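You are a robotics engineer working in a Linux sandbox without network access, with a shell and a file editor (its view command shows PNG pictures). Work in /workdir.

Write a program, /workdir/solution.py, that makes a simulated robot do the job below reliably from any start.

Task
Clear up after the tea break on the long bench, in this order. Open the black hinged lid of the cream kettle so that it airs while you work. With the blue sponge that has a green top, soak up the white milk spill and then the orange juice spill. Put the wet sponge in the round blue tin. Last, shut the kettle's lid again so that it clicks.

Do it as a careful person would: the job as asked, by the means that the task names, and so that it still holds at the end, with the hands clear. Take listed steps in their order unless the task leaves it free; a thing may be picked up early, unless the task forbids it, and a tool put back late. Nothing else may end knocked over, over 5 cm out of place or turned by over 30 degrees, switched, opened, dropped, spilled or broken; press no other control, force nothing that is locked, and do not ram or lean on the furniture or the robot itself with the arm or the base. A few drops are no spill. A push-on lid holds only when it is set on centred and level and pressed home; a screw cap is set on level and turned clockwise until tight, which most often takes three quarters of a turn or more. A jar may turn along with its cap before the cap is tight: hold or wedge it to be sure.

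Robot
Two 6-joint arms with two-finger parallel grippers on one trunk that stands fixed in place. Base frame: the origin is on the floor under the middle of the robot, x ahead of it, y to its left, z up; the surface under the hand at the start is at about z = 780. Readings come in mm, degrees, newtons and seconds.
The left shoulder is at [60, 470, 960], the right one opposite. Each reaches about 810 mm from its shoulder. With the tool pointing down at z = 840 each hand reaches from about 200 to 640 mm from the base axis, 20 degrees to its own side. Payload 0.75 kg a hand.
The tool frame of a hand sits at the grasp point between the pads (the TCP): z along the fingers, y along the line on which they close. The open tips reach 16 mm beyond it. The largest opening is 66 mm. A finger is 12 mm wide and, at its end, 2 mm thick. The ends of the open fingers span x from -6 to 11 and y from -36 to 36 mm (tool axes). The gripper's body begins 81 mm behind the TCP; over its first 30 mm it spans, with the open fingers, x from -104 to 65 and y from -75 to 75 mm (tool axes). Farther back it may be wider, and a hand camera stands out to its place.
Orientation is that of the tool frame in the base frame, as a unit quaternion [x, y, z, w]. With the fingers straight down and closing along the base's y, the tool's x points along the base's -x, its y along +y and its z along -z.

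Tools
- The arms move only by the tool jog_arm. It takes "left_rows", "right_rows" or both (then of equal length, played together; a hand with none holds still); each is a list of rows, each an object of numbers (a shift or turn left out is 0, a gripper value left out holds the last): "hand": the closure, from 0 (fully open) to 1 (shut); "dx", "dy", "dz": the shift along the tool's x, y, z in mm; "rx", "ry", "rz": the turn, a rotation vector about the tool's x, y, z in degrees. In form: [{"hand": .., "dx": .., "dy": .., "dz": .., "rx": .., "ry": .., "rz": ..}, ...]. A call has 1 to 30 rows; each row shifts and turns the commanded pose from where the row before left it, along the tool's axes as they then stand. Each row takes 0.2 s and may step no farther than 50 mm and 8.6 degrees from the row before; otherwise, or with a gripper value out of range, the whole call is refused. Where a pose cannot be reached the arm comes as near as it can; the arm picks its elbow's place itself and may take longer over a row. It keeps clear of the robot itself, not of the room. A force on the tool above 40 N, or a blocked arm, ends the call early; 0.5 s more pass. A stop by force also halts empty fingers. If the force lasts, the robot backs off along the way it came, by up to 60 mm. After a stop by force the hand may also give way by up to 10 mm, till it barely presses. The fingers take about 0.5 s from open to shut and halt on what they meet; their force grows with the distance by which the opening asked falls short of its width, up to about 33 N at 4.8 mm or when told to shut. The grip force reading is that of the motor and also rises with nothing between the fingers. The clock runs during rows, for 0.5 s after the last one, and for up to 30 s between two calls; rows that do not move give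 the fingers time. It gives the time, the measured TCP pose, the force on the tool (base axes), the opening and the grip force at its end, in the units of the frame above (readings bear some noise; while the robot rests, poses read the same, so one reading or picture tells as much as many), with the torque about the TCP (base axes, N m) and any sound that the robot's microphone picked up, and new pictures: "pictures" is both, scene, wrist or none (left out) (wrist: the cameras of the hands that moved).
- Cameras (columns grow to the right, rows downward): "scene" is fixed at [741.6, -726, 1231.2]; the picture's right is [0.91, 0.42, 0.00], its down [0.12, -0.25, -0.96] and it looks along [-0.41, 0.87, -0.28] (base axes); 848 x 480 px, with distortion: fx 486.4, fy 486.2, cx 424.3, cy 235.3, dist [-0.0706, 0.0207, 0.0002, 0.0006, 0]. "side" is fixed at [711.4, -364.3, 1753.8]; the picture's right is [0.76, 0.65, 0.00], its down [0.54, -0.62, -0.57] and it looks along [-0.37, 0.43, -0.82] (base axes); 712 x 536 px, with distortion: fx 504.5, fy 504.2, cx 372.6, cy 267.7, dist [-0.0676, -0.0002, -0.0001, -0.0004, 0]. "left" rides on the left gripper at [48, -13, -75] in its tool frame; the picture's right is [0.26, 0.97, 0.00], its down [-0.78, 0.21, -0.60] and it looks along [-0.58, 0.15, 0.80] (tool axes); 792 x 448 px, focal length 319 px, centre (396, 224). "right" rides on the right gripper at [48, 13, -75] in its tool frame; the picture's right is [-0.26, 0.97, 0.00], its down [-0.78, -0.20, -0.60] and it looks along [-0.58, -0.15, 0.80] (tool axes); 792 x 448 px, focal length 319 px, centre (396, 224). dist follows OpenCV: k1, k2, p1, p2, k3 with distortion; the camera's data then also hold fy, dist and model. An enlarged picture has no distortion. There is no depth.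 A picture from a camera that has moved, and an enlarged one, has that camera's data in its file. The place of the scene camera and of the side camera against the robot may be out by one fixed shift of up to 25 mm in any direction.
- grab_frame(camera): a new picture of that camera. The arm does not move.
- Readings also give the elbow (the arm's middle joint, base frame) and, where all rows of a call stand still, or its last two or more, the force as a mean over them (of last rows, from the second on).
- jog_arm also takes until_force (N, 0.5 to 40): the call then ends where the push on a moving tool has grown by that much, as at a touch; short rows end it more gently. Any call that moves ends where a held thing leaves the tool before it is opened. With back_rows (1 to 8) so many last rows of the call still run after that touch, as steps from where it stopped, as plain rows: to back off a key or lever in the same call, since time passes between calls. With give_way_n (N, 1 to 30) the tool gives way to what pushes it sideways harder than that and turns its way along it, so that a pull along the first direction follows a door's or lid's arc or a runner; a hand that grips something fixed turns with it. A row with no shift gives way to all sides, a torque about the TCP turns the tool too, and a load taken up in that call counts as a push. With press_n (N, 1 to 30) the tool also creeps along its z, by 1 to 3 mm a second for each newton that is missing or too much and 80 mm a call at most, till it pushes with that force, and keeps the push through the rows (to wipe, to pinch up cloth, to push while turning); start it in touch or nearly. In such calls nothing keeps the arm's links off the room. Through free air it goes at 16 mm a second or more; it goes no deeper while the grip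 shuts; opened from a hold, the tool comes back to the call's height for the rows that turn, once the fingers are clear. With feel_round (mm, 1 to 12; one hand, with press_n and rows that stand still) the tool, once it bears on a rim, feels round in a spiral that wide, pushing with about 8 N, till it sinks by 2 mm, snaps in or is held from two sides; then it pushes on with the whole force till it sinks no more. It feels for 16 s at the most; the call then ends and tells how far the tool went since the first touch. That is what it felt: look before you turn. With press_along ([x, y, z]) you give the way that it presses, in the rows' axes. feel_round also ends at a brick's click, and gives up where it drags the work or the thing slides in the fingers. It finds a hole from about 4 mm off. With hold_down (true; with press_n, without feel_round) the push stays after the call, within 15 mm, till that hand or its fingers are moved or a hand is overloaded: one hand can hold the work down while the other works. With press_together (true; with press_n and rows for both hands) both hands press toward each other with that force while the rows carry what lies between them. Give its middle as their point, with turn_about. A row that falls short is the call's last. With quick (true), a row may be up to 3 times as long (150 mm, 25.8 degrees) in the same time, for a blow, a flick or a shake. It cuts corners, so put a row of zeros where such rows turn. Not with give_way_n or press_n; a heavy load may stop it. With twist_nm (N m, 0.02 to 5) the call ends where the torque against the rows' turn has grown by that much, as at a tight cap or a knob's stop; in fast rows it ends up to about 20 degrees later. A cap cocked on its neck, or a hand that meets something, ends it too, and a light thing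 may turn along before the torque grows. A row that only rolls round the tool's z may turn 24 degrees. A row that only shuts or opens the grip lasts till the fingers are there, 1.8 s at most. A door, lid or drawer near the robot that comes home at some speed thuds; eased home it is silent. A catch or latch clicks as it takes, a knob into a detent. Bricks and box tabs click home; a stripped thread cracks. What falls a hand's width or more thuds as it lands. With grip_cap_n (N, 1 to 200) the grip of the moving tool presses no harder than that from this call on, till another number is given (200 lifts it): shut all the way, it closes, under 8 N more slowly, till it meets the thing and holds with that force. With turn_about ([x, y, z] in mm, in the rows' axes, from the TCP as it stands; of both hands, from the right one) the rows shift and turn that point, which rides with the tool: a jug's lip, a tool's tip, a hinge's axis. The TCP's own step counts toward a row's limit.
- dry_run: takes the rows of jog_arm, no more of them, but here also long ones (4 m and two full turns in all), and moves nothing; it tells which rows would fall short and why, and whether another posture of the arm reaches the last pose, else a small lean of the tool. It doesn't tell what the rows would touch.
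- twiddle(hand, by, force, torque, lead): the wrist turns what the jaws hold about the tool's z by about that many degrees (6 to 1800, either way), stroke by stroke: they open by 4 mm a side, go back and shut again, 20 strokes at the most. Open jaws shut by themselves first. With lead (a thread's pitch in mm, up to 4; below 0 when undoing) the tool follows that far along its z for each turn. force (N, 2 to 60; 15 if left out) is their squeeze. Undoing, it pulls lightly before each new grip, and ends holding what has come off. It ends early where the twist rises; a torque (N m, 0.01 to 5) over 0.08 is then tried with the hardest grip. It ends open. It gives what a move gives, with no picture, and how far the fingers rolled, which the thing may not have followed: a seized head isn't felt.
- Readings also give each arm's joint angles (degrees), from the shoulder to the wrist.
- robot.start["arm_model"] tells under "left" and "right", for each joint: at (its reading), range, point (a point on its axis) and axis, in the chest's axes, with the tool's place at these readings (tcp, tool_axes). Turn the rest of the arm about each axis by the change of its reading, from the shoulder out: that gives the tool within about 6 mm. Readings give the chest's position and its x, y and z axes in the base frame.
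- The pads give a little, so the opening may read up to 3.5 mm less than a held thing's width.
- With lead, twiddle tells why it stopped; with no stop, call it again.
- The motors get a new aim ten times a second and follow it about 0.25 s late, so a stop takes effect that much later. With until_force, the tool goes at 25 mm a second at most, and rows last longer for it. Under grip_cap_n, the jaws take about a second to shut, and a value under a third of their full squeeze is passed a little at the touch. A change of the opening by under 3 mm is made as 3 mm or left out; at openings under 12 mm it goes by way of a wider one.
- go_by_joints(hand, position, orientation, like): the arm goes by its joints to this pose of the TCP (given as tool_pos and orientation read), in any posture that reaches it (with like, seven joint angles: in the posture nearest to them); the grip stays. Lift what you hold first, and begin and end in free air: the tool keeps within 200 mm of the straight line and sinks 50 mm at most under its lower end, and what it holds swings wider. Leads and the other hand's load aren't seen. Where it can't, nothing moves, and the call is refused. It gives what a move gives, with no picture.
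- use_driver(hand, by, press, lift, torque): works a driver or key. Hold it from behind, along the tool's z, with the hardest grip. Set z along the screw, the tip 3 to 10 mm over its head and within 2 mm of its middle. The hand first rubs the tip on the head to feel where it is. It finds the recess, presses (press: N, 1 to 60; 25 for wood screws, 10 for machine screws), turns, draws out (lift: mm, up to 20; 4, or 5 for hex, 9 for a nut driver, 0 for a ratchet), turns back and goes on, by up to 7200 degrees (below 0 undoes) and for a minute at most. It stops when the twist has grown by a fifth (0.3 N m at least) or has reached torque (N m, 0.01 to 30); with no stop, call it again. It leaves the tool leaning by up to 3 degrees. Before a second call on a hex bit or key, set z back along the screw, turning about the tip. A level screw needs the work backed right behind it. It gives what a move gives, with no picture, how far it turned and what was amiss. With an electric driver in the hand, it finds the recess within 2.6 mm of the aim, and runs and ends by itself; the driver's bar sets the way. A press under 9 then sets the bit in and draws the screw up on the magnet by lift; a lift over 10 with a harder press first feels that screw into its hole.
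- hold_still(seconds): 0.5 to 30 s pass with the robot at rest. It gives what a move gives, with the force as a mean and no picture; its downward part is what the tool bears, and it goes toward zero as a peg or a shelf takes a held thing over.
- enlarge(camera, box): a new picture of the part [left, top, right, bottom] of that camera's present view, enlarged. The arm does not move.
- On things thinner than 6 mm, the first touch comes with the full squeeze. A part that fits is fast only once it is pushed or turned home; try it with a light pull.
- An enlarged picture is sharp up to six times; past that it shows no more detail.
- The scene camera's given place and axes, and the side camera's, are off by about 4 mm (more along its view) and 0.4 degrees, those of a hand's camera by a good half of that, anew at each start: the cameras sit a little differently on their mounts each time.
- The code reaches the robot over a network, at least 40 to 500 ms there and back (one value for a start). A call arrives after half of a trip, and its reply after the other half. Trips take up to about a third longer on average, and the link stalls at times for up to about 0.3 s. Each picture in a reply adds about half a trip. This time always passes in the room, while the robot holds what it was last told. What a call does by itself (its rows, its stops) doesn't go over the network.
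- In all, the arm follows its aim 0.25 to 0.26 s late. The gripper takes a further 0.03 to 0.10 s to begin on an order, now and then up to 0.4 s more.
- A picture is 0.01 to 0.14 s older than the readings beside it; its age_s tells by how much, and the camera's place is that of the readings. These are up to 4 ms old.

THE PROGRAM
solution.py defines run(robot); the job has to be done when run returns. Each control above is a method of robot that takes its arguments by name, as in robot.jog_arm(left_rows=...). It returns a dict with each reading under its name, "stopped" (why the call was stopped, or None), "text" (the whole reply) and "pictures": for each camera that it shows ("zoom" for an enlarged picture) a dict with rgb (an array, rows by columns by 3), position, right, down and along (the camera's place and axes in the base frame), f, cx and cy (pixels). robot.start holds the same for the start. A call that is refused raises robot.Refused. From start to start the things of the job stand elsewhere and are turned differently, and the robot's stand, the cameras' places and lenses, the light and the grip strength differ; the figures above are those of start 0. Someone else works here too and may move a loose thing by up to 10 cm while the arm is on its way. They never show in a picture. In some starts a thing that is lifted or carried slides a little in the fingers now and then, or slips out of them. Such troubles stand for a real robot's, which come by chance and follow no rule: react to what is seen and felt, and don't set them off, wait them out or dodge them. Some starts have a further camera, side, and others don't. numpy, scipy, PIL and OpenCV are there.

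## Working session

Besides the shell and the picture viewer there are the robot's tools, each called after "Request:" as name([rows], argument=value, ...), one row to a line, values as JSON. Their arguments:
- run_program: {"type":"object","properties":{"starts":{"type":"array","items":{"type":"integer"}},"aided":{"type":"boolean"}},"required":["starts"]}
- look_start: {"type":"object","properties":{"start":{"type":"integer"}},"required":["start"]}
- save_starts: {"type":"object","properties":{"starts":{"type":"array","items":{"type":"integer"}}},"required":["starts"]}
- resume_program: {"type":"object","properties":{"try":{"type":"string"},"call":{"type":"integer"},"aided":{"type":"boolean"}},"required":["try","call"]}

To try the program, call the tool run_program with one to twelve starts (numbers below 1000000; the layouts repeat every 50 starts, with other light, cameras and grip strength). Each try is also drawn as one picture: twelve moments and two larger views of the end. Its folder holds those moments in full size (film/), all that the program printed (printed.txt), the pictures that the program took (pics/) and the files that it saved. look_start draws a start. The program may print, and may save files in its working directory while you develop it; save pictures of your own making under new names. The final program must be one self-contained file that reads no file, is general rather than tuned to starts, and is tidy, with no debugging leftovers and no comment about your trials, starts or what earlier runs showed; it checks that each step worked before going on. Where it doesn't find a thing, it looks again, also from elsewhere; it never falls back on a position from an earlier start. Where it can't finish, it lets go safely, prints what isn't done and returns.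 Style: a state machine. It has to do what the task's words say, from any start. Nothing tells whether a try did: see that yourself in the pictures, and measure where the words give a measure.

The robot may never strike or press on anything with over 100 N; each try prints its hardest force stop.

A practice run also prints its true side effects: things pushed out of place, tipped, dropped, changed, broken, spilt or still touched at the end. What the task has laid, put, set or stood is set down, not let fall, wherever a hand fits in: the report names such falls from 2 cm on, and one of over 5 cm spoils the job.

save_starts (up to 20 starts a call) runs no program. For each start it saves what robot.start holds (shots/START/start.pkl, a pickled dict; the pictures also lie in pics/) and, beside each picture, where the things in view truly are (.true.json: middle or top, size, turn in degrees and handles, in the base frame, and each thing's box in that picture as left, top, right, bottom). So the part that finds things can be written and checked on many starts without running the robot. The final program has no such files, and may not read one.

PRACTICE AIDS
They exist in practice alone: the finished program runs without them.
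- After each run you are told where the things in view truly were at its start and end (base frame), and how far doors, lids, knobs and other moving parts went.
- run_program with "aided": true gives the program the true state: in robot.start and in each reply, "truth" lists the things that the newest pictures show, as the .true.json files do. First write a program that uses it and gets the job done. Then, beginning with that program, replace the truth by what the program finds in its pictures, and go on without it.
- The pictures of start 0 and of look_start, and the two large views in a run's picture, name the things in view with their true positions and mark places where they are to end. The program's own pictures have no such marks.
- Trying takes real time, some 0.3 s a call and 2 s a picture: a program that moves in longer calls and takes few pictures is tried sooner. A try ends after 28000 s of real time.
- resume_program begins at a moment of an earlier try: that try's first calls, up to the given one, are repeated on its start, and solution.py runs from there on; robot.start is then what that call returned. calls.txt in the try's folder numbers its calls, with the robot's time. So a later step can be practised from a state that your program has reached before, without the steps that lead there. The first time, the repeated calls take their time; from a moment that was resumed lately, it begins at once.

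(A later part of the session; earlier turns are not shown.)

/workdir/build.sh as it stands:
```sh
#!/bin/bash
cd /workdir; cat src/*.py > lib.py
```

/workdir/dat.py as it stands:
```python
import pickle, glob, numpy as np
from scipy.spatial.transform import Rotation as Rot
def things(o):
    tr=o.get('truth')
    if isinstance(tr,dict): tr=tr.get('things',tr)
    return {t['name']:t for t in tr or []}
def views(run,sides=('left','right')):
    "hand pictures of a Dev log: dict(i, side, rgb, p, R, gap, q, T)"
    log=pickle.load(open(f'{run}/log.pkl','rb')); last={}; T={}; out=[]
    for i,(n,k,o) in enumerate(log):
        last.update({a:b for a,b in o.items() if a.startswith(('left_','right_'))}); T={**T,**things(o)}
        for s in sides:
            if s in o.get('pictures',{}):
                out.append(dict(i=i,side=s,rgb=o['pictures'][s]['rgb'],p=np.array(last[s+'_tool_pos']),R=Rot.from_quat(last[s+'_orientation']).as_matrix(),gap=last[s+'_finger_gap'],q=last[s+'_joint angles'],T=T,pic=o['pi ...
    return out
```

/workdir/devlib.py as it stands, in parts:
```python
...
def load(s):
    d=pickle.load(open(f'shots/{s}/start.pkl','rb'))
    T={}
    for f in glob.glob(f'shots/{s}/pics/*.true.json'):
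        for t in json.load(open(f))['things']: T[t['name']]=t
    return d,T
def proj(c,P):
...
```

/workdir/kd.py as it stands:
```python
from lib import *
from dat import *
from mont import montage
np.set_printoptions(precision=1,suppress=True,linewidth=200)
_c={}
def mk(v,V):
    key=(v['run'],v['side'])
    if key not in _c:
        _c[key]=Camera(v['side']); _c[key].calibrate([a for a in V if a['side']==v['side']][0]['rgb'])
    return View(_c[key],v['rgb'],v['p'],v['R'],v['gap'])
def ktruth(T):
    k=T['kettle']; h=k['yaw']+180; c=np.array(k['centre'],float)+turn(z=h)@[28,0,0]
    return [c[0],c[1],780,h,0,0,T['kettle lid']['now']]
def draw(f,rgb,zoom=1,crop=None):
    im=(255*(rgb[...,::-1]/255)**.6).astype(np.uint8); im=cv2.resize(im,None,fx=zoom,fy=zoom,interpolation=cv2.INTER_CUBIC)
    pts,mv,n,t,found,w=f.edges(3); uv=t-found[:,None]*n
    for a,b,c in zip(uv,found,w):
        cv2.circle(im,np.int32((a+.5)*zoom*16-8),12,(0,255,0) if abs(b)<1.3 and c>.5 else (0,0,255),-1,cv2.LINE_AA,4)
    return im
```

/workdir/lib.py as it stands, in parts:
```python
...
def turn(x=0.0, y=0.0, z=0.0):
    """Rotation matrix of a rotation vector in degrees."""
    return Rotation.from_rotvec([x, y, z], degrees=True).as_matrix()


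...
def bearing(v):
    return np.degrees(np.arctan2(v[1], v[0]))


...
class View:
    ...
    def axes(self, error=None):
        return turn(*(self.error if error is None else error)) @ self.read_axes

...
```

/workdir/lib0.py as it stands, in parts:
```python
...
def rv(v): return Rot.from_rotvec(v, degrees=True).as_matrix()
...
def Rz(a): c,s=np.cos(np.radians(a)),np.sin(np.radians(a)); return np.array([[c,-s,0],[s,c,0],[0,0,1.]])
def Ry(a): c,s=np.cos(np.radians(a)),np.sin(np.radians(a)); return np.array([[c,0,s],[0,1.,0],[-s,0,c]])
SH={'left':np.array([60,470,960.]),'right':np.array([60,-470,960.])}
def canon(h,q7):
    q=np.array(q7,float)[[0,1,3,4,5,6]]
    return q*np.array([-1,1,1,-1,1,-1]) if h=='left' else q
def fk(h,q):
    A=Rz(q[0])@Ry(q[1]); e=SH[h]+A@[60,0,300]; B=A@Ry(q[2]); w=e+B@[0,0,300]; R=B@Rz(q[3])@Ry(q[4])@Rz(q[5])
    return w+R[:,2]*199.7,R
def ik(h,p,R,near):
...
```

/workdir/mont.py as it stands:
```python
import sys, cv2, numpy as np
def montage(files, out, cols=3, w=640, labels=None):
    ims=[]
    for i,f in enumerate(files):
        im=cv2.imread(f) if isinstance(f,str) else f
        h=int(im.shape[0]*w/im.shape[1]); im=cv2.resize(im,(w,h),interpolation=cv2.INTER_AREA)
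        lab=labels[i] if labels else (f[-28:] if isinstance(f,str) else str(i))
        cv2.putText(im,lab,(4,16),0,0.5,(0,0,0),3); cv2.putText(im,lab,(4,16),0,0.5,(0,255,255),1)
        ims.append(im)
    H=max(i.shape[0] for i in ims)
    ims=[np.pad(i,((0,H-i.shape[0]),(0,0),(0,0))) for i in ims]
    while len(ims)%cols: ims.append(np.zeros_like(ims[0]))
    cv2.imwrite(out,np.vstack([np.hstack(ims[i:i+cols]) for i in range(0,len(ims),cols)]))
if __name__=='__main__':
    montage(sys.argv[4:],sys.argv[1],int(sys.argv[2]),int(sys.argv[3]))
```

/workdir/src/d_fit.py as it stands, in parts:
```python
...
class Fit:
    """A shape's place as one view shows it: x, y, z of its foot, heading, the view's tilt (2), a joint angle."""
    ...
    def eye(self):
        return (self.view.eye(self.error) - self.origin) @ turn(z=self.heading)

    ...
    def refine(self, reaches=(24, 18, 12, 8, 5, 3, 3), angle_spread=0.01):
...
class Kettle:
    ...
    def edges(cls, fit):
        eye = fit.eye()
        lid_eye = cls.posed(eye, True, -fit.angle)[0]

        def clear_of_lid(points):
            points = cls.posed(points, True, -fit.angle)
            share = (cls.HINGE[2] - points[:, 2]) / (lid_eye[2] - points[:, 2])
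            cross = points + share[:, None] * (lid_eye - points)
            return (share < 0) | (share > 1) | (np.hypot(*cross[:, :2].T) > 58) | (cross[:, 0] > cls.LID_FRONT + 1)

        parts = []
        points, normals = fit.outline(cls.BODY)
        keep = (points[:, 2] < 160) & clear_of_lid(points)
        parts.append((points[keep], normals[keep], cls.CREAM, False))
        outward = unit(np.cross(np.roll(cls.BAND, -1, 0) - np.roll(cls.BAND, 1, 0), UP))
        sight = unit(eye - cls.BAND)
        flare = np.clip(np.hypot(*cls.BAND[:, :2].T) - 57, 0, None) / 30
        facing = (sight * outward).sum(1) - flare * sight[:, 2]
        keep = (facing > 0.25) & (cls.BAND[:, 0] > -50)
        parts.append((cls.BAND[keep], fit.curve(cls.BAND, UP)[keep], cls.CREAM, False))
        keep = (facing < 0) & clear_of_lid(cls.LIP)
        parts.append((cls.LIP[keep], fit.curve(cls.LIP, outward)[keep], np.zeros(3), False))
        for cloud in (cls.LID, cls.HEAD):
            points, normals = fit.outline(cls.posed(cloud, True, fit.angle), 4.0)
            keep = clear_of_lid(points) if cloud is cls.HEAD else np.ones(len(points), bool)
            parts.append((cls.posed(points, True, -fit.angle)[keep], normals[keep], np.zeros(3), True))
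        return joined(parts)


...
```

View /workdir/v/a.png

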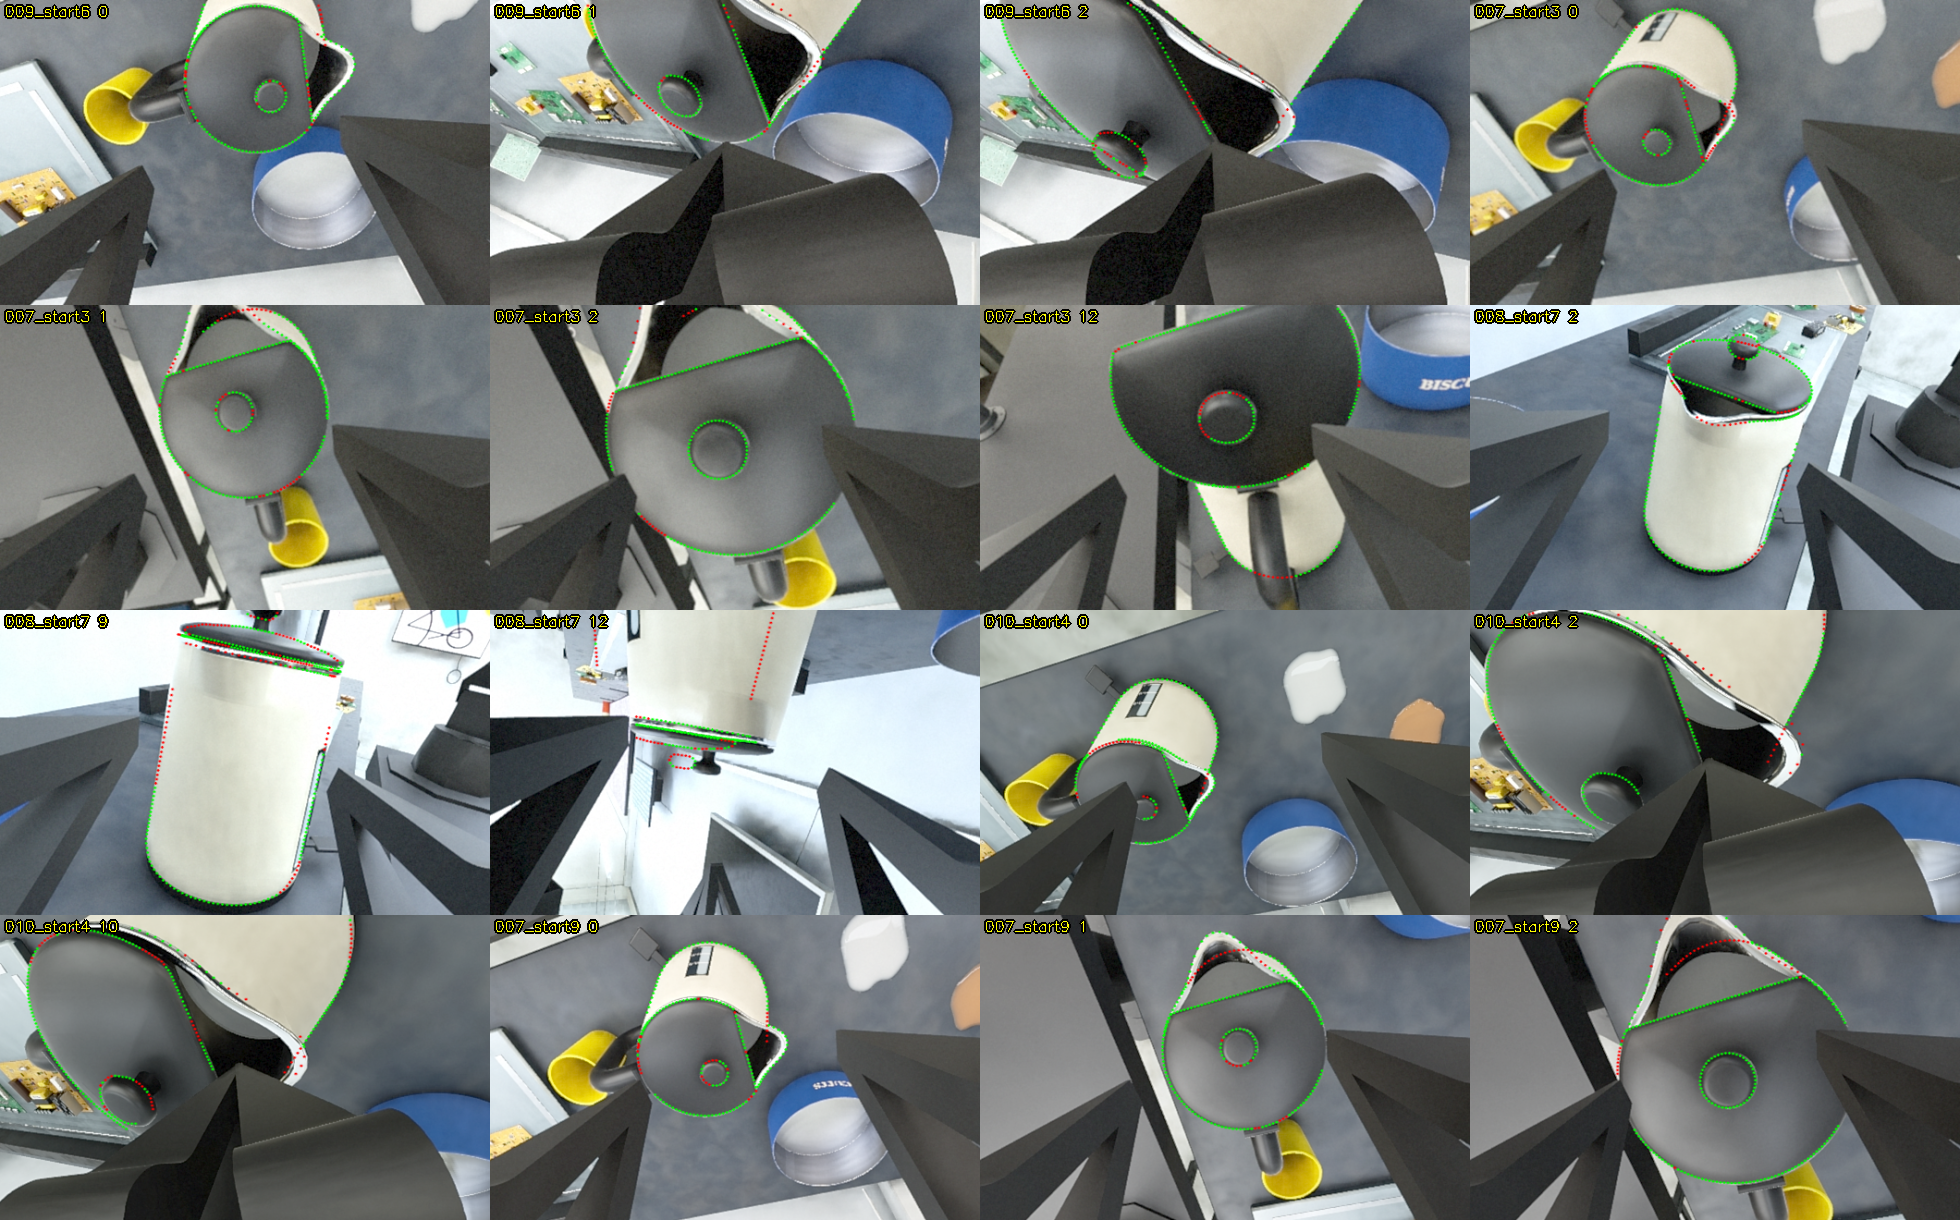

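```bash
cd /workdir && python - <<'EOF'
import re
t=open('src/d_fit.py').read()
t=re.sub(r"    P = dict\(.*\)\n","    P = dict(r_low=78., z_low=22., r_mid=68., r_top=58., z_foot=11., r_foot=76., z_band=192., tip=80., width=18., r_lid=58.5, z_lid=199., dome=10.5, front=42., knob_z=222., knob_r=11.3, knob_x=13.5, knob_h=5., r_band=58.7, band_tip=77.,z_rim=195.5, r_up=62.5)\n",t)
t=t.replace("""        keep = (points[:, 2] < 160) & clear_of_lid(points)
""","""        cross = points + (eye - points) * ((cls.RIM - points[:, 2]) / (eye[2] - points[:, 2]))[:, None]
        beside_rim = np.hypot(*cross[:, :2].T) > 59 + 22 * np.exp(-(bearing(cross.T) / 18) ** 2)
        keep = (points[:, 2] < 160) & clear_of_lid(points) & beside_rim
""")
open('src/d_fit.py','w').write(t)
EOF
./build.sh; cat >> kd.py <<'EOF'
rng=np.random.default_rng(0)
def best(w,x,n=14,sp=.01):
    fs=[]
    for k in range(n):
        y=np.array(x,float)
        if k: y[:6]+=rng.normal(size=6)*[4,4,3,3,2.5,2.5]
        fs.append(Fit(w,Kettle,y).refine((30,20,12,8,5,3)))
    f=max(fs,key=lambda f:f.match); return f.refine((8,5,3,3),sp)
def tip(f):
    w=f.view; return (w.position+w.axes(f.error)@[3.8,0,16]-f.origin)@turn(z=f.heading)
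EOF
python - <<'EOF'
from kd import *
for run in ['runs/010_start%d'%s for s in (2,4,6,8,10)]+['runs/009_start%d'%s for s in (2,4,6)]:
    V=views(run); print(run)
    for v in V:
        if v['side']=='right' and v['i']>=2 and (v['i']<5 or run[7]=='0' or v is V[-2]):
            x=ktruth(v['T']); f=best(mk(v,V),x,sp=2); t=f.view.axes(f.error)[:,2]@turn(z=f.heading)
            print('  ',v['i'],'off',(f.state-x)[:6],'lid %.1f/%.1f'%(f.angle,x[6]),'m %.2f'%f.match,'tip',tip(f),'th %.0f'%np.degrees(np.arctan2(-t[0],-t[2])),'gap',v['gap'])
EOF
```

```text
runs/010_start2
   2 off [7.4 7.2 4.  6.4 2.8 2.4] lid -0.9/-0.0 m 0.78 tip [ 53.4   2.9 209.6] th 19 gap 0.0
   3 off [7.8 7.  4.7 7.3 2.8 2.3] lid -1.3/-0.0 m 0.77 tip [ 43.4   2.3 185.9] th 19 gap 0.0
   4 off [7.6 6.8 4.6 6.7 2.8 2.5] lid -1.2/0.0 m 0.75 tip [ 43.4   2.5 185.9] th 18 gap 0.0
   8 off [8.5 5.2 6.3 2.7 1.3 0.7] lid 4.5/4.9 m 0.71 tip [ 45.4   5.4 192.3] th 34 gap 5.2
   10 off [7.3 8.5 4.3 6.7 2.8 2.3] lid 2.3/2.9 m 0.77 tip [ 64.9   8.  221.4] th 21 gap 0.0
runs/010_start4
   2 off [2.1 5.5 3.6 2.6 1.9 1.9] lid -0.9/-0.0 m 0.79 tip [ 53.    3.8 211.9] th 20 gap 0.0
   3 off [2.8 5.  3.7 1.6 1.6 2.2] lid -0.4/-0.0 m 0.77 tip [ 43.5   1.5 185.7] th 19 gap 0.0
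   4 off [2.5 5.1 3.7 1.2 1.7 2.4] lid -0.1/0.0 m 0.77 tip [ 43.5   1.6 185.8] th 19 gap 0.0
   8 off [2.7 4.7 4.5 3.9 1.  2.4] lid 4.6/4.6 m 0.62 tip [ 43.9  -1.8 192.5] th 35 gap 4.5
   10 off [2.6 5.8 4.3 5.8 1.9 1.5] lid 2.2/2.9 m 0.80 tip [ 63.2   2.  218.3] th 22 gap 0.0
runs/010_start6
   2 off [-8.   2.2 -1.4  0.  -1.5 -1.5] lid -0.8/-0.0 m 0.65 tip [ 55.5  -5.5 216.6] th 23 gap 0.0
   3 off [-5.5  1.1 -1.3 -2.1 -3.2 -4.3] lid -0.8/-0.0 m 0.68 tip [ 43.1  -7.4 186.4] th 25 gap 0.0
   4 off [-6.3  0.2 -1.4 -3.3 -3.3 -3. ] lid -0.6/0.0 m 0.70 tip [ 43.8  -7.2 186.9] th 24 gap 0.0
   7 off [-10.3   0.8  -2.4  -6.4  -2.5  -2.4] lid 5.0/5.2 m 0.58 tip [ 43.9  -6.5 194.1] th 33 gap 7.8
   9 off [-7.   1.4 -0.   2.2 -2.8 -3.3] lid 2.4/2.9 m 0.71 tip [ 67.3  -6.  227.8] th 27 gap 0.0
runs/010_start8
   2 off [ 1.3 -0.4  1.7  1.7  2.1 -1.5] lid -0.9/-0.0 m 0.83 tip [ 57.7   3.2 212.7] th 20 gap 0.0
   3 off [ 2.2 -0.9  1.6  1.4  2.2 -0.9] lid -0.7/-0.0 m 0.83 tip [ 52.2   0.7 194.9] th 19 gap 0.0
   4 off [ 2.3 -1.5  2.1  1.8  2.  -1.2] lid -0.8/0.1 m 0.80 tip [ 47.7   0.1 196.5] th 18 gap 9.9
   10 off [-1.9  2.6  1.9  2.6  3.3 -0.5] lid 3.0/2.9 m 0.66 tip [ 45.9  -4.4 202.8] th 42 gap 21.6
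   12 off [ 2.7  0.   2.2  1.2  2.  -1.8] lid 2.4/2.9 m 0.84 tip [ 77.7  16.  226.6] th 21 gap 0.0
runs/010_start10
   2 off [-1.6  7.3  0.8  1.3 -0.   1.5] lid -0.2/-0.0 m 0.73 tip [ 51.4  -1.9 215.5] th 21 gap 0.0
   3 off [ 1.   6.1  0.4 -0.  -0.3  1.2] lid -0.6/-0.0 m 0.70 tip [ 44.    0.3 184.9] th 21 gap 0.0
   4 off [-0.8  7.3  0.5  2.  -0.1  1.7] lid -0.8/0.0 m 0.77 tip [ 43.   -2.6 185.1] th 21 gap 0.0
   8 off [ 1.1  3.9  0.4 -1.3 -1.4  0.1] lid 5.0/5.3 m 0.63 tip [ 44.9   0.4 192.1] th 37 gap 5.9
   10 off [-0.4  8.1  0.8  1.2 -0.5  0.6] lid 2.3/2.9 m 0.77 tip [ 66.7   3.  226.8] th 25 gap 0.0
runs/009_start2
   2 off [7.7 8.7 4.3 9.  2.9 2.5] lid -0.1/-0.0 m 0.76 tip [ 55.8   6.3 206. ] th 31 gap 0.0
   3 off [6.8 5.9 5.4 6.8 2.3 3.5] lid -2.4/-0.0 m 0.60 tip [ 45.4   6.2 190. ] th 30 gap 0.0
   4 off [ 2.5 11.6  9.5  4.1  1.  -1.3] lid -0.6/0.1 m 0.52 tip [ 39.5   3.  186.2] th 31 gap 0.0
   9 off [ 8.3  9.8  5.5 -0.7  2.9  2. ] lid -1.0/0.1 m 0.71 tip [ 40.8  12.2 190.1] th 28 gap 0.0
runs/009_start4
   2 off [2.4 6.5 4.2 0.8 1.7 2.2] lid -0.6/-0.0 m 0.78 tip [ 54.8  11.6 206.7] th 31 gap 0.0
   3 off [3.  6.1 4.2 0.7 1.3 1.7] lid -0.4/-0.0 m 0.77 tip [ 43.3   7.4 190.7] th 30 gap 0.0
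   4 off [3.9 5.6 6.4 0.5 0.3 0.1] lid -0.5/0.3 m 0.63 tip [ 43.1   7.3 189.4] th 32 gap 0.5
   7 off [ 3.4  4.8  4.8 -0.1  1.1  2.1] lid 5.4/4.8 m 0.62 tip [ 47.1   6.3 197.6] th 30 gap 8.8
runs/009_start6
   2 off [-9.  -0.8 -3.7 -0.9 -2.6 -2.5] lid -0.9/-0.0 m 0.78 tip [ 61.4  -0.7 215.7] th 35 gap 0.0
   3 off [-7.6 -2.5 -2.6 -2.1 -3.8 -3.5] lid -0.4/-0.0 m 0.64 tip [ 49.4  -3.1 191.8] th 36 gap 0.0
   4 off [-9.1 -1.  -4.1 -8.  -2.6 -2.6] lid -0.7/0.1 m 0.64 tip [ 44.9  -0.3 194.9] th 33 gap 5.0
   9 off [-9.1 -0.8 -4.1 -9.1 -2.5 -2.7] lid -0.6/0.1 m 0.65 tip [ 44.7   0.4 195. ] th 32 gap 5.3
```

```bash
cd /workdir && cat > lagdat.py <<'EOF'
from lib0 import *
import glob
def series(run,h):
    log=pickle.load(open(f'{run}/log.pkl','rb'))
    o=log[0][2]
    if h+'_tool_pos' not in o: return []
    P=lambda o:(np.array(o[h+'_tool_pos'],float),Rot.from_quat(o[h+'_orientation']).as_matrix())
    p,R=P(o); qm=ik(h,p,R,0); out=[]
    for i,(n,k,o) in enumerate(log[1:],1):
        if n=='go_by_joints': break
        if n!='jog_arm' or h+'_rows' not in k: continue
        path=[ik(h,p,R,0)]
        for r in k[h+'_rows']:
            p=p+R@[r.get(a,0) for a in('dx','dy','dz')]; R=R@rv([r.get(a,0) for a in('rx','ry','rz')]); path.append(ik(h,p,R,0))
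        if 'now the measured' in o['text']: p,R=P(o); qm=ik(h,p,R,0); continue
        if o['stopped'] or any(a is None for a in path): break
        q=ik(h,*P(o),0); out.append(dict(i=i,path=np.array(path),q0=qm,q=q,gap=o[h+'_finger_gap'])); qm=q
    return out
if __name__=='__main__':
    np.set_printoptions(precision=2,suppress=True,linewidth=200)
    for run,h,n in (('runs/003_start0','right',22),('runs/004_start0','left',14),('runs/010_start6','right',3),('runs/010_start8','right',3),('runs/007_start9','right',3),('runs/007_start11','right',3)):
        print(run)
        for s in series(run,h)[:n]: print('%3d'%s['i'],'q',s['q'].round(0)[:3],'dcmd',(s['path'][-1]-s['path'][0]).round(1),'moved',(s['q']-s['q0']).round(1),'cmd-q',s['path'][-1]-s['q'])
EOF
python lagdat.py | sed 's/  */ /g'
```

```text
runs/003_start0
 1 q [50. 10. 52.] dcmd [0. 0. 0. 0. 0. 0.] moved [-0. 0. -0. -0. -0. -0.1] cmd-q [ 0. -0.02 0.01 0. 0.01 0.12]
 2 q [50. 10. 52.] dcmd [0. 0. 0. 0. 0. 0.] moved [-0. -0. 0. 0. -0. 0.1] cmd-q [ 0. -0.01 -0.03 0. 0.04 0. ]
 3 q [36. 9. 72.] dcmd [-13.5 -2. 19.7 -0.1 -18.3 -13.6] moved [-13.4 -1.3 19.2 0. -18.1 -13.8] cmd-q [-0.06 -0.68 0.41 -0.09 -0.23 0.15]
 4 q [36. 9. 72.] dcmd [0. 0. 0. 0. 0. 0.] moved [-0.1 0. 0.2 -0. -0.2 0.1] cmd-q [-0.01 -0.68 0.22 -0.09 -0.04 0.09]
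 5 q [36. 9. 72.] dcmd [0. 0. 0. 0. 0. 0.] moved [-0. -0. 0.1 -0. -0. -0. ] cmd-q [ 0.02 -0.66 0.16 -0.09 -0.01 0.12]
 6 q [36. 8. 72.] dcmd [-0.2 0.3 -0.5 0. 0.1 -0.2] moved [-0.2 -0. 0.1 -0. -0.1 -0.2] cmd-q [ 0.06 -0.26 -0.4 -0.08 0.16 0.16]
 7 q [36. 8. 72.] dcmd [-0.2 0.3 -0.5 0. 0.1 -0.2] moved [-0.2 0. -0.4 0.1 0.1 -0.2] cmd-q [ 0.09 0.07 -0.48 -0.14 0.23 0.18]
 8 q [35. 8. 71.] dcmd [-0.2 0.3 -0.5 0. 0.1 -0.2] moved [-0.2 -0. -0.2 0.1 -0.1 -0.2] cmd-q [ 0.13 0.45 -0.75 -0.19 0.43 0.21]
 9 q [35. 9. 71.] dcmd [-0.2 0.3 -0.5 0. 0.1 -0.2] moved [-0.1 0.2 -0.6 -0. 0.2 -0.1] cmd-q [ 0.07 0.65 -0.64 -0.15 0.37 0.16]
 10 q [35. 9. 70.] dcmd [ 0.2 0.3 -0.3 -0. 0.1 0.2] moved [-0. 0.4 -0.4 0.1 0.1 -0. ] cmd-q [ 0.33 0.54 -0.6 -0.22 0.35 0.4 ]
 11 q [35. 9. 70.] dcmd [ 0.2 0.3 -0.3 -0. 0.1 0.2] moved [ 0.2 0.4 -0.7 -0.1 0.4 0.2] cmd-q [ 0.36 0.4 -0.24 -0.12 0.06 0.45]
 12 q [36. 10. 69.] dcmd [ 0.2 0.3 -0.4 -0. 0.1 0.2] moved [ 0.2 0.3 -0.3 -0. 0. 0.2] cmd-q [ 0.4 0.37 -0.29 -0.12 0.15 0.49]
 13 q [36. 10. 69.] dcmd [ 0.2 0.3 -0.4 -0. 0.1 0.2] moved [ 0.3 0.2 -0.4 -0. 0.2 0.2] cmd-q [ 0.34 0.42 -0.23 -0.12 0.04 0.55]
 14 q [36. 10. 69.] dcmd [-0.2 -0.3 0.4 0. -0.1 -0.2] moved [ 0. 0. -0.1 -0. 0.1 0. ] cmd-q [ 0.08 0.11 0.23 -0.12 -0.12 0.29]
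 15 q [36. 10. 69.] dcmd [-0.2 -0.3 0.4 0. -0.1 -0.2] moved [-0.2 -0.1 0.1 0. -0.1 -0.1] cmd-q [ 0.09 -0.08 0.46 -0.12 -0.15 0.18]
 16 q [36. 10. 69.] dcmd [-0.2 -0.3 0.3 0. -0.1 -0.2] moved [-0.2 0. 0.2 0. 0.1 -0.2] cmd-q [ 0.07 -0.37 0.65 -0.16 -0.3 0.16]
 17 q [35. 10. 69.] dcmd [-0.2 -0.3 0.3 0. -0.1 -0.2] moved [-0.2 0. -0. -0. -0. -0.2] cmd-q [ 0.05 -0.66 1.02 -0.16 -0.39 0.13]
 18 q [35. 10. 69.] dcmd [ 0. 0.1 -0.5 0. 0.4 -0. ] moved [-0.1 -0. 0.1 0.1 0. -0.1] cmd-q [ 0.16 -0.53 0.42 -0.23 -0.01 0.23]
 19 q [35. 10. 69.] dcmd [ 0. 0.1 -0.5 0. 0.4 0. ] moved [ 0. -0. 0.1 -0.1 0.3 0. ] cmd-q [ 0.12 -0.41 -0.15 -0.17 0.11 0.2 ]
 20 q [35. 10. 69.] dcmd [ 0. 0.1 -0.5 0. 0.4 0. ] moved [ 0. 0. -0.3 -0. 0.4 0. ] cmd-q [ 0.1 -0.33 -0.41 -0.15 0.14 0.19]
 21 q [35. 10. 68.] dcmd [ 0. 0.1 -0.5 0. 0.4 -0. ] moved [ 0. 0. -0.6 -0.1 0.5 0. ] cmd-q [ 0.05 -0.25 -0.36 -0.08 0.1 0.15]
 23 q [36. 9. 71.] dcmd [ 0.7 -1.7 3.9 -0. -2.2 -89.3] moved [ 0.4 -0.6 3. 0.2 -1.7 -89.1] cmd-q [ 0.3 -1.41 0.56 -0.28 -0.35 -0.07]
runs/004_start0
 1 q [-41. 5. 111.] dcmd [-40.9 22.9 27.6 0. -51. 40.2] moved [-40.9 22.7 27.1 0.4 -50.5 39.8] cmd-q [-0.01 0.22 0.46 -0.39 -0.45 0.41]
 3 q [-41. 10. 116.] dcmd [-0.3 5.2 4.4 -0.4 -9.9 -0.6] moved [ 0. 5.2 4.4 -0.1 -9.8 -0.2] cmd-q [-0.35 0.25 0.48 -0.65 -0.56 0.08]
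 5 q [-41. 12. 118.] dcmd [-0.1 2. 1.5 -1. -3.4 0.7] moved [-0. 1.8 1.8 -0.7 -3.7 0.3] cmd-q [-0.37 0.45 0.24 -0.91 -0.28 0.53]
 6 q [-41. 14. 118.] dcmd [-0. 1.6 0.4 -0.3 -1.7 0.5] moved [-0.2 1.8 0.2 -0.5 -1.4 0.5] cmd-q [-0.22 0.22 0.4 -0.69 -0.55 0.5 ]
 7 q [-41. 14. 118.] dcmd [ 0.2 -0.2 0.2 0.2 -0.3 -0.1] moved [-0. 0.2 0.3 0.2 -0.7 0. ] cmd-q [-0.04 -0.2 0.3 -0.6 -0.15 0.39]
 8 q [-41. 14. 118.] dcmd [ 0.2 -0.4 -0.1 0.1 0.4 -0.1] moved [ 0.2 -0.1 0.2 -0. -0.1 0.1] cmd-q [-0.05 -0.55 0.05 -0.51 0.33 0.16]
 9 q [-41. 14. 118.] dcmd [-0. -0.3 -0.3 0.1 0.5 -0.2] moved [ 0.1 0.1 -0.1 -0. 0.5 -0.1] cmd-q [-0.17 -0.97 -0.12 -0.41 0.35 -0.02]
 10 q [-41. 14. 118.] dcmd [-0.1 -0.4 -0.2 0.1 0. -0.2] moved [-0.1 -0. -0. 0.3 0.2 -0.4] cmd-q [-0.21 -1.37 -0.27 -0.62 0.21 0.17]
 12 q [-41. 14. 118.] dcmd [ 0. 1.3 0.5 -0. -1.8 0. ] moved [-0. -0.1 -0.1 -0.1 -1.1 0.1] cmd-q [-0.18 0.01 0.33 -0.51 -0.51 0.16]
 13 q [-41. 15. 118.] dcmd [ 0. 1.3 0.5 -0. -1.8 0. ] moved [-0.1 1.1 0.1 0.2 -1.5 -0.2] cmd-q [-0.1 0.29 0.68 -0.7 -0.79 0.38]
 14 q [-41. 16. 119.] dcmd [ 0. 1.4 0.4 -0. -1.8 0.1] moved [ 0.1 1.2 0.4 -0. -1.8 0.1] cmd-q [-0.16 0.45 0.65 -0.73 -0.8 0.36]
 15 q [-41. 7. 113.] dcmd [ 0. -11.6 -6.7 0.3 18.3 -0.4] moved [-0. -9.4 -5.8 0.1 17.3 -0.1] cmd-q [-0.15 -1.8 -0.3 -0.52 0.21 -0.01]
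 17 q [-41. 10. 117.] dcmd [ 0.4 5.1 4.8 0.6 -9.1 0.9] moved [ 0.4 2.9 3.9 0.4 -8.4 0.7] cmd-q [-0.12 0.4 0.55 -0.29 -0.53 0.28]
 19 q [-41. 12. 118.] dcmd [ 0.2 2.1 1.2 -0.7 -3. 0.9] moved [ 0.1 2. 1.4 -0. -3.1 0.5] cmd-q [-0.01 0.56 0.38 -1.03 -0.38 0.65]
runs/010_start6
 1 q [53. 6. 85.] dcmd [ 16.4 15. 4.9 -20. -8.1 13. ] moved [ 16.6 14.3 4.9 -19.9 -8.1 13.3] cmd-q [-0.17 0.71 0.02 -0.17 0.04 -0.22]
 2 q [52. 6. 95.] dcmd [ -1.5 0.1 11. 0.1 -10.9 2.4] moved [ -1.3 0.3 10.5 -0.2 -10.6 2.2] cmd-q [-0.33 0.45 0.52 0.13 -0.24 -0.05]
 3 q [ 50. 6. 101.] dcmd [-1.8 0.3 6.1 -0.5 -6.6 0.6] moved [-1.7 0.1 5.8 -0.6 -6.3 0.5] cmd-q [-0.44 0.62 0.84 0.27 -0.59 0.07]
runs/010_start8
 1 q [53. 6. 84.] dcmd [ 16. 12.3 7.6 -20. -8.1 12.7] moved [ 16.1 11.9 6.7 -20. -7.7 12.4] cmd-q [-0.13 0.39 0.86 0.06 -0.41 0.24]
 2 q [52. 6. 95.] dcmd [ -1.5 0.1 11. 0.1 -10.9 2.4] moved [ -1.3 0. 11.5 0. -10.8 2.4] cmd-q [-0.31 0.46 0.36 0.11 -0.53 0.23]
 3 q [ 51. 5. 100.] dcmd [-1.8 0.6 5.7 -0.5 -6.4 0.5] moved [-0.9 -1. 4.5 -0.5 -5.6 0.6] cmd-q [-1.15 2.02 1.46 0.08 -1.38 0.13]
runs/007_start9
 1 q [48. 11. 66.] dcmd [-12.3 -8.9 21.8 6.7 -21.1 79. ] moved [-12.3 -7.8 21.6 7.1 -20.9 78.5] cmd-q [ 0.01 -1.12 0.19 -0.37 -0.19 0.56]
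 2 q [48. 9. 83.] dcmd [ 0. -1.7 16.7 0. -14.9 -1.8] moved [ -0. -1.7 16.5 0. -14.6 -1.4] cmd-q [ 0.05 -1.06 0.46 -0.33 -0.51 0.17]
 3 q [48. 9. 88.] dcmd [-0.1 0.1 5.5 0.2 -5.6 -0.8] moved [ 0. -0.2 5.4 -0.1 -5.5 -0.6] cmd-q [-0.08 -0.71 0.5 -0.06 -0.55 -0.01]
runs/007_start11
 1 q [29. -8. 89.] dcmd [ -8.4 -2.9 11.9 8.9 -14.4 82.3] moved [ -8.4 -1.6 11.5 8.8 -14.1 81.6] cmd-q [-0.01 -1.21 0.45 0.11 -0.29 0.69]
 2 q [ 29. -9. 104.] dcmd [ 0. -0.6 15. 0.1 -14.2 -2.2] moved [ 0. -0.9 15. 0.1 -14.1 -1.6] cmd-q [-0.04 -0.93 0.48 0.11 -0.45 0.11]
 3 q [ 29. -9. 110.] dcmd [ 0. 0.5 5.7 0.2 -6.1 -1. ] moved [-0.1 -0. 5.7 0.3 -6.2 -0.9] cmd-q [ 0.04 -0.38 0.45 0.05 -0.38 0.08]
```

```bash
cd /workdir && python - <<'EOF'
from devlib import *
from lib0 import *
from mont import montage
# zoomed crops of the right/left arm with a mm grid in the arm's plane
ims=[];lab=[]
cands=[]
for s in range(40):
    d,T=load(s)
    for h in('left','right'):
        q=canon(h,d[h+'_joint angles']); n=Rz(q[0])[:,1]
        A=Rz(q[0])@Ry(q[1]); e=SH[h]+A@[60,0,300]; w=e+A@Ry(q[2])@[0,0,300]; p=np.array(d[h+'_tool_pos'])
        for c in('scene','side'):
            if c not in d['pictures']: continue
            C=d['pictures'][c]; uv=proj(C,np.array([e,w,p])); H,W=C['rgb'].shape[:2]
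            if np.all(np.isfinite(uv)) and (uv>15).all() and (uv<[W-15,H-15]).all():
                v=(e+w)/2-C['position']; cands.append((abs(v@n)/np.linalg.norm(v),abs(v[2])/np.linalg.norm(v),np.linalg.norm(v),s,h,c))
for c in sorted(cands,key=lambda c:-c[0])[:8]: print(np.round(c[:3],2).tolist(),c[3:])
print()
for c in sorted(cands,key=lambda c:c[0])[:8]: print(np.round(c[:3],2).tolist(),c[3:])
EOF
```

```text
[1.0, 0.04, 886.5] (10, 'right', 'scene')
[0.98, 0.09, 1485.45] (39, 'left', 'scene')
[0.98, 0.04, 951.11] (2, 'right', 'scene')
[0.95, 0.08, 1388.61] (17, 'left', 'scene')
[0.95, 0.02, 1663.35] (10, 'left', 'scene')
[0.94, 0.08, 1428.76] (19, 'left', 'scene')
[0.93, 0.02, 1467.03] (6, 'left', 'scene')
[0.93, 0.13, 719.31] (31, 'left', 'scene')

[0.01, 0.15, 751.71] (19, 'right', 'scene')
[0.01, 0.09, 1081.97] (16, 'left', 'scene')
[0.02, 0.02, 1146.29] (28, 'left', 'scene')
[0.07, 0.55, 1216.75] (20, 'left', 'side')
[0.07, 0.07, 1064.46] (22, 'left', 'scene')
[0.08, 0.01, 810.03] (11, 'right', 'scene')
[0.11, 0.03, 764.26] (6, 'right', 'scene')
[0.14, 0.36, 967.86] (16, 'right', 'side')
```

```bash
cd /workdir && cat > armview.py <<'EOF'
from devlib import *
from lib0 import *
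from mont import montage
def rect(C,O,A,B,ra,rb,s):
    a,b=np.meshgrid(np.arange(ra[0],ra[1],1/s),np.arange(rb[1],rb[0],-1/s))
    uv=np.nan_to_num(proj(C,O+a[...,None]*A+b[...,None]*B),nan=-10).astype(np.float32)
    im=cv2.remap(np.ascontiguousarray(C['rgb'][...,::-1]),uv[...,0],uv[...,1],cv2.INTER_CUBIC); im=(255*(im/255)**.5).astype(np.uint8)
    for t in range(-400,700,50):
        if ra[0]<=t<ra[1]: x=int((t-ra[0])*s); im[::6,x]=(0,0,255); cv2.putText(im,str(t),(x,12),0,.4,(0,255,255))
        if rb[0]<t<=rb[1]: y=int((rb[1]-t)*s); im[y,::6]=(0,0,255); cv2.putText(im,str(t),(0,y),0,.4,(0,255,255))
    return im
ims=[]
for s,h,c,mode in ((31,'left','scene','side'),(10,'right','scene','side'),(20,'left','side','top'),(16,'right','side','top')):
    d,T=load(s); q=canon(h,d[h+'_joint angles']); A=Rz(q[0])@Ry(q[1]); e=SH[h]+A@[60,0,300]; B=A@Ry(q[2]); print(q)
    ims.append(rect(d['pictures'][c],e,B[:,2],-B[:,0] if mode=='side' else B[:,1],(-120,480),(-260,120) if mode=='side' else (-190,190),1.6))
montage(ims,'v/a.png',2,960,['']*4)
EOF
python armview.py
```

```text
[ -0.  -19.3  90.8   0.1 108.9  -0. ]
[ 36.6  -8.1  79.3  -0.1 109.3  36.5]
[-60.2  23.8  36.3  -0.  120.6 -60.1]
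[ 59.6  10.5  56.7   0.  113.4  59.6]
```

View /workdir/v/a.png

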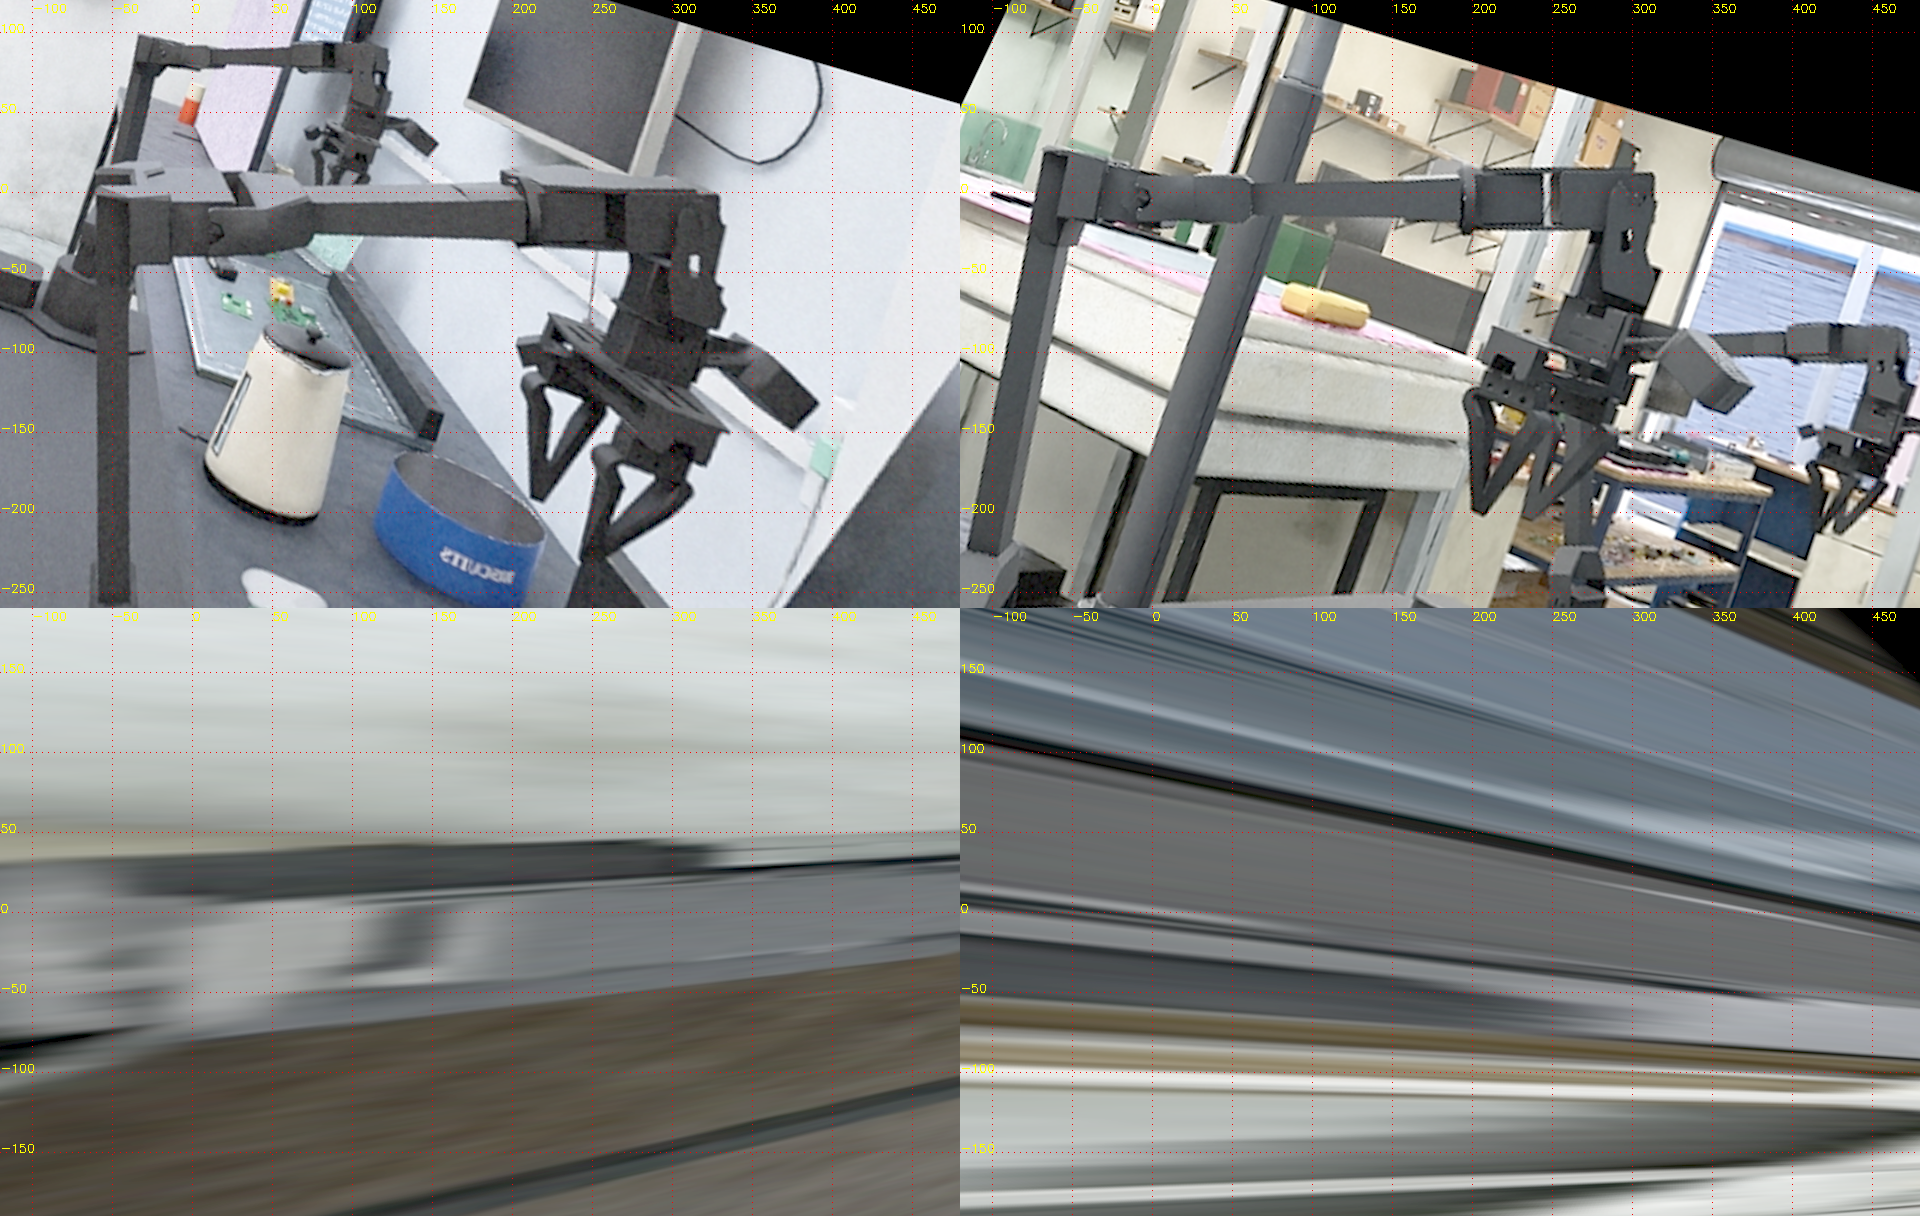

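```bash
cd /workdir && python - <<'EOF'
import re
t=open('armview.py').read().split('ims=[]\n')[0]
exec(t)
c1=[];c2=[]
for s in range(40):
    d,T=load(s)
    for h in('left','right'):
        q=canon(h,d[h+'_joint angles']); A=Rz(q[0])@Ry(q[1]); e=SH[h]+A@[60,0,300]; B=A@Ry(q[2]); w=e+B@[0,0,300]; p,R=fk(h,q)
        for c in('scene','side'):
            if c not in d['pictures']: continue
            C=d['pictures'][c]; H,W=C['rgb'].shape[:2]
            ok=lambda P:(lambda uv:np.all(np.isfinite(uv)) and (uv>15).all() and (uv<[W-15,H-15]).all())(proj(C,np.array(P)))
            v=(e+w)/2-C['position']
            if ok([e,w]): c1.append((abs(v@B[:,0])/np.linalg.norm(v)**1.4,C,e,B[:,2],B[:,1],(-100,400),(-125,125)))
            v=p-C['position']
            if ok([p,w]): c2.append((abs(v@R[:,0])**3/np.linalg.norm(v)**3.7,C,p,R[:,2],R[:,1],(-350,150),(-125,125)))
ims=[rect(*c[1:],1.9) for L in(c1,c2) for c in sorted(L,key=lambda c:-c[0])[:2]]
montage(ims,'v/a.png',2,950,['']*4)
EOF
```

```text
(no output)
```

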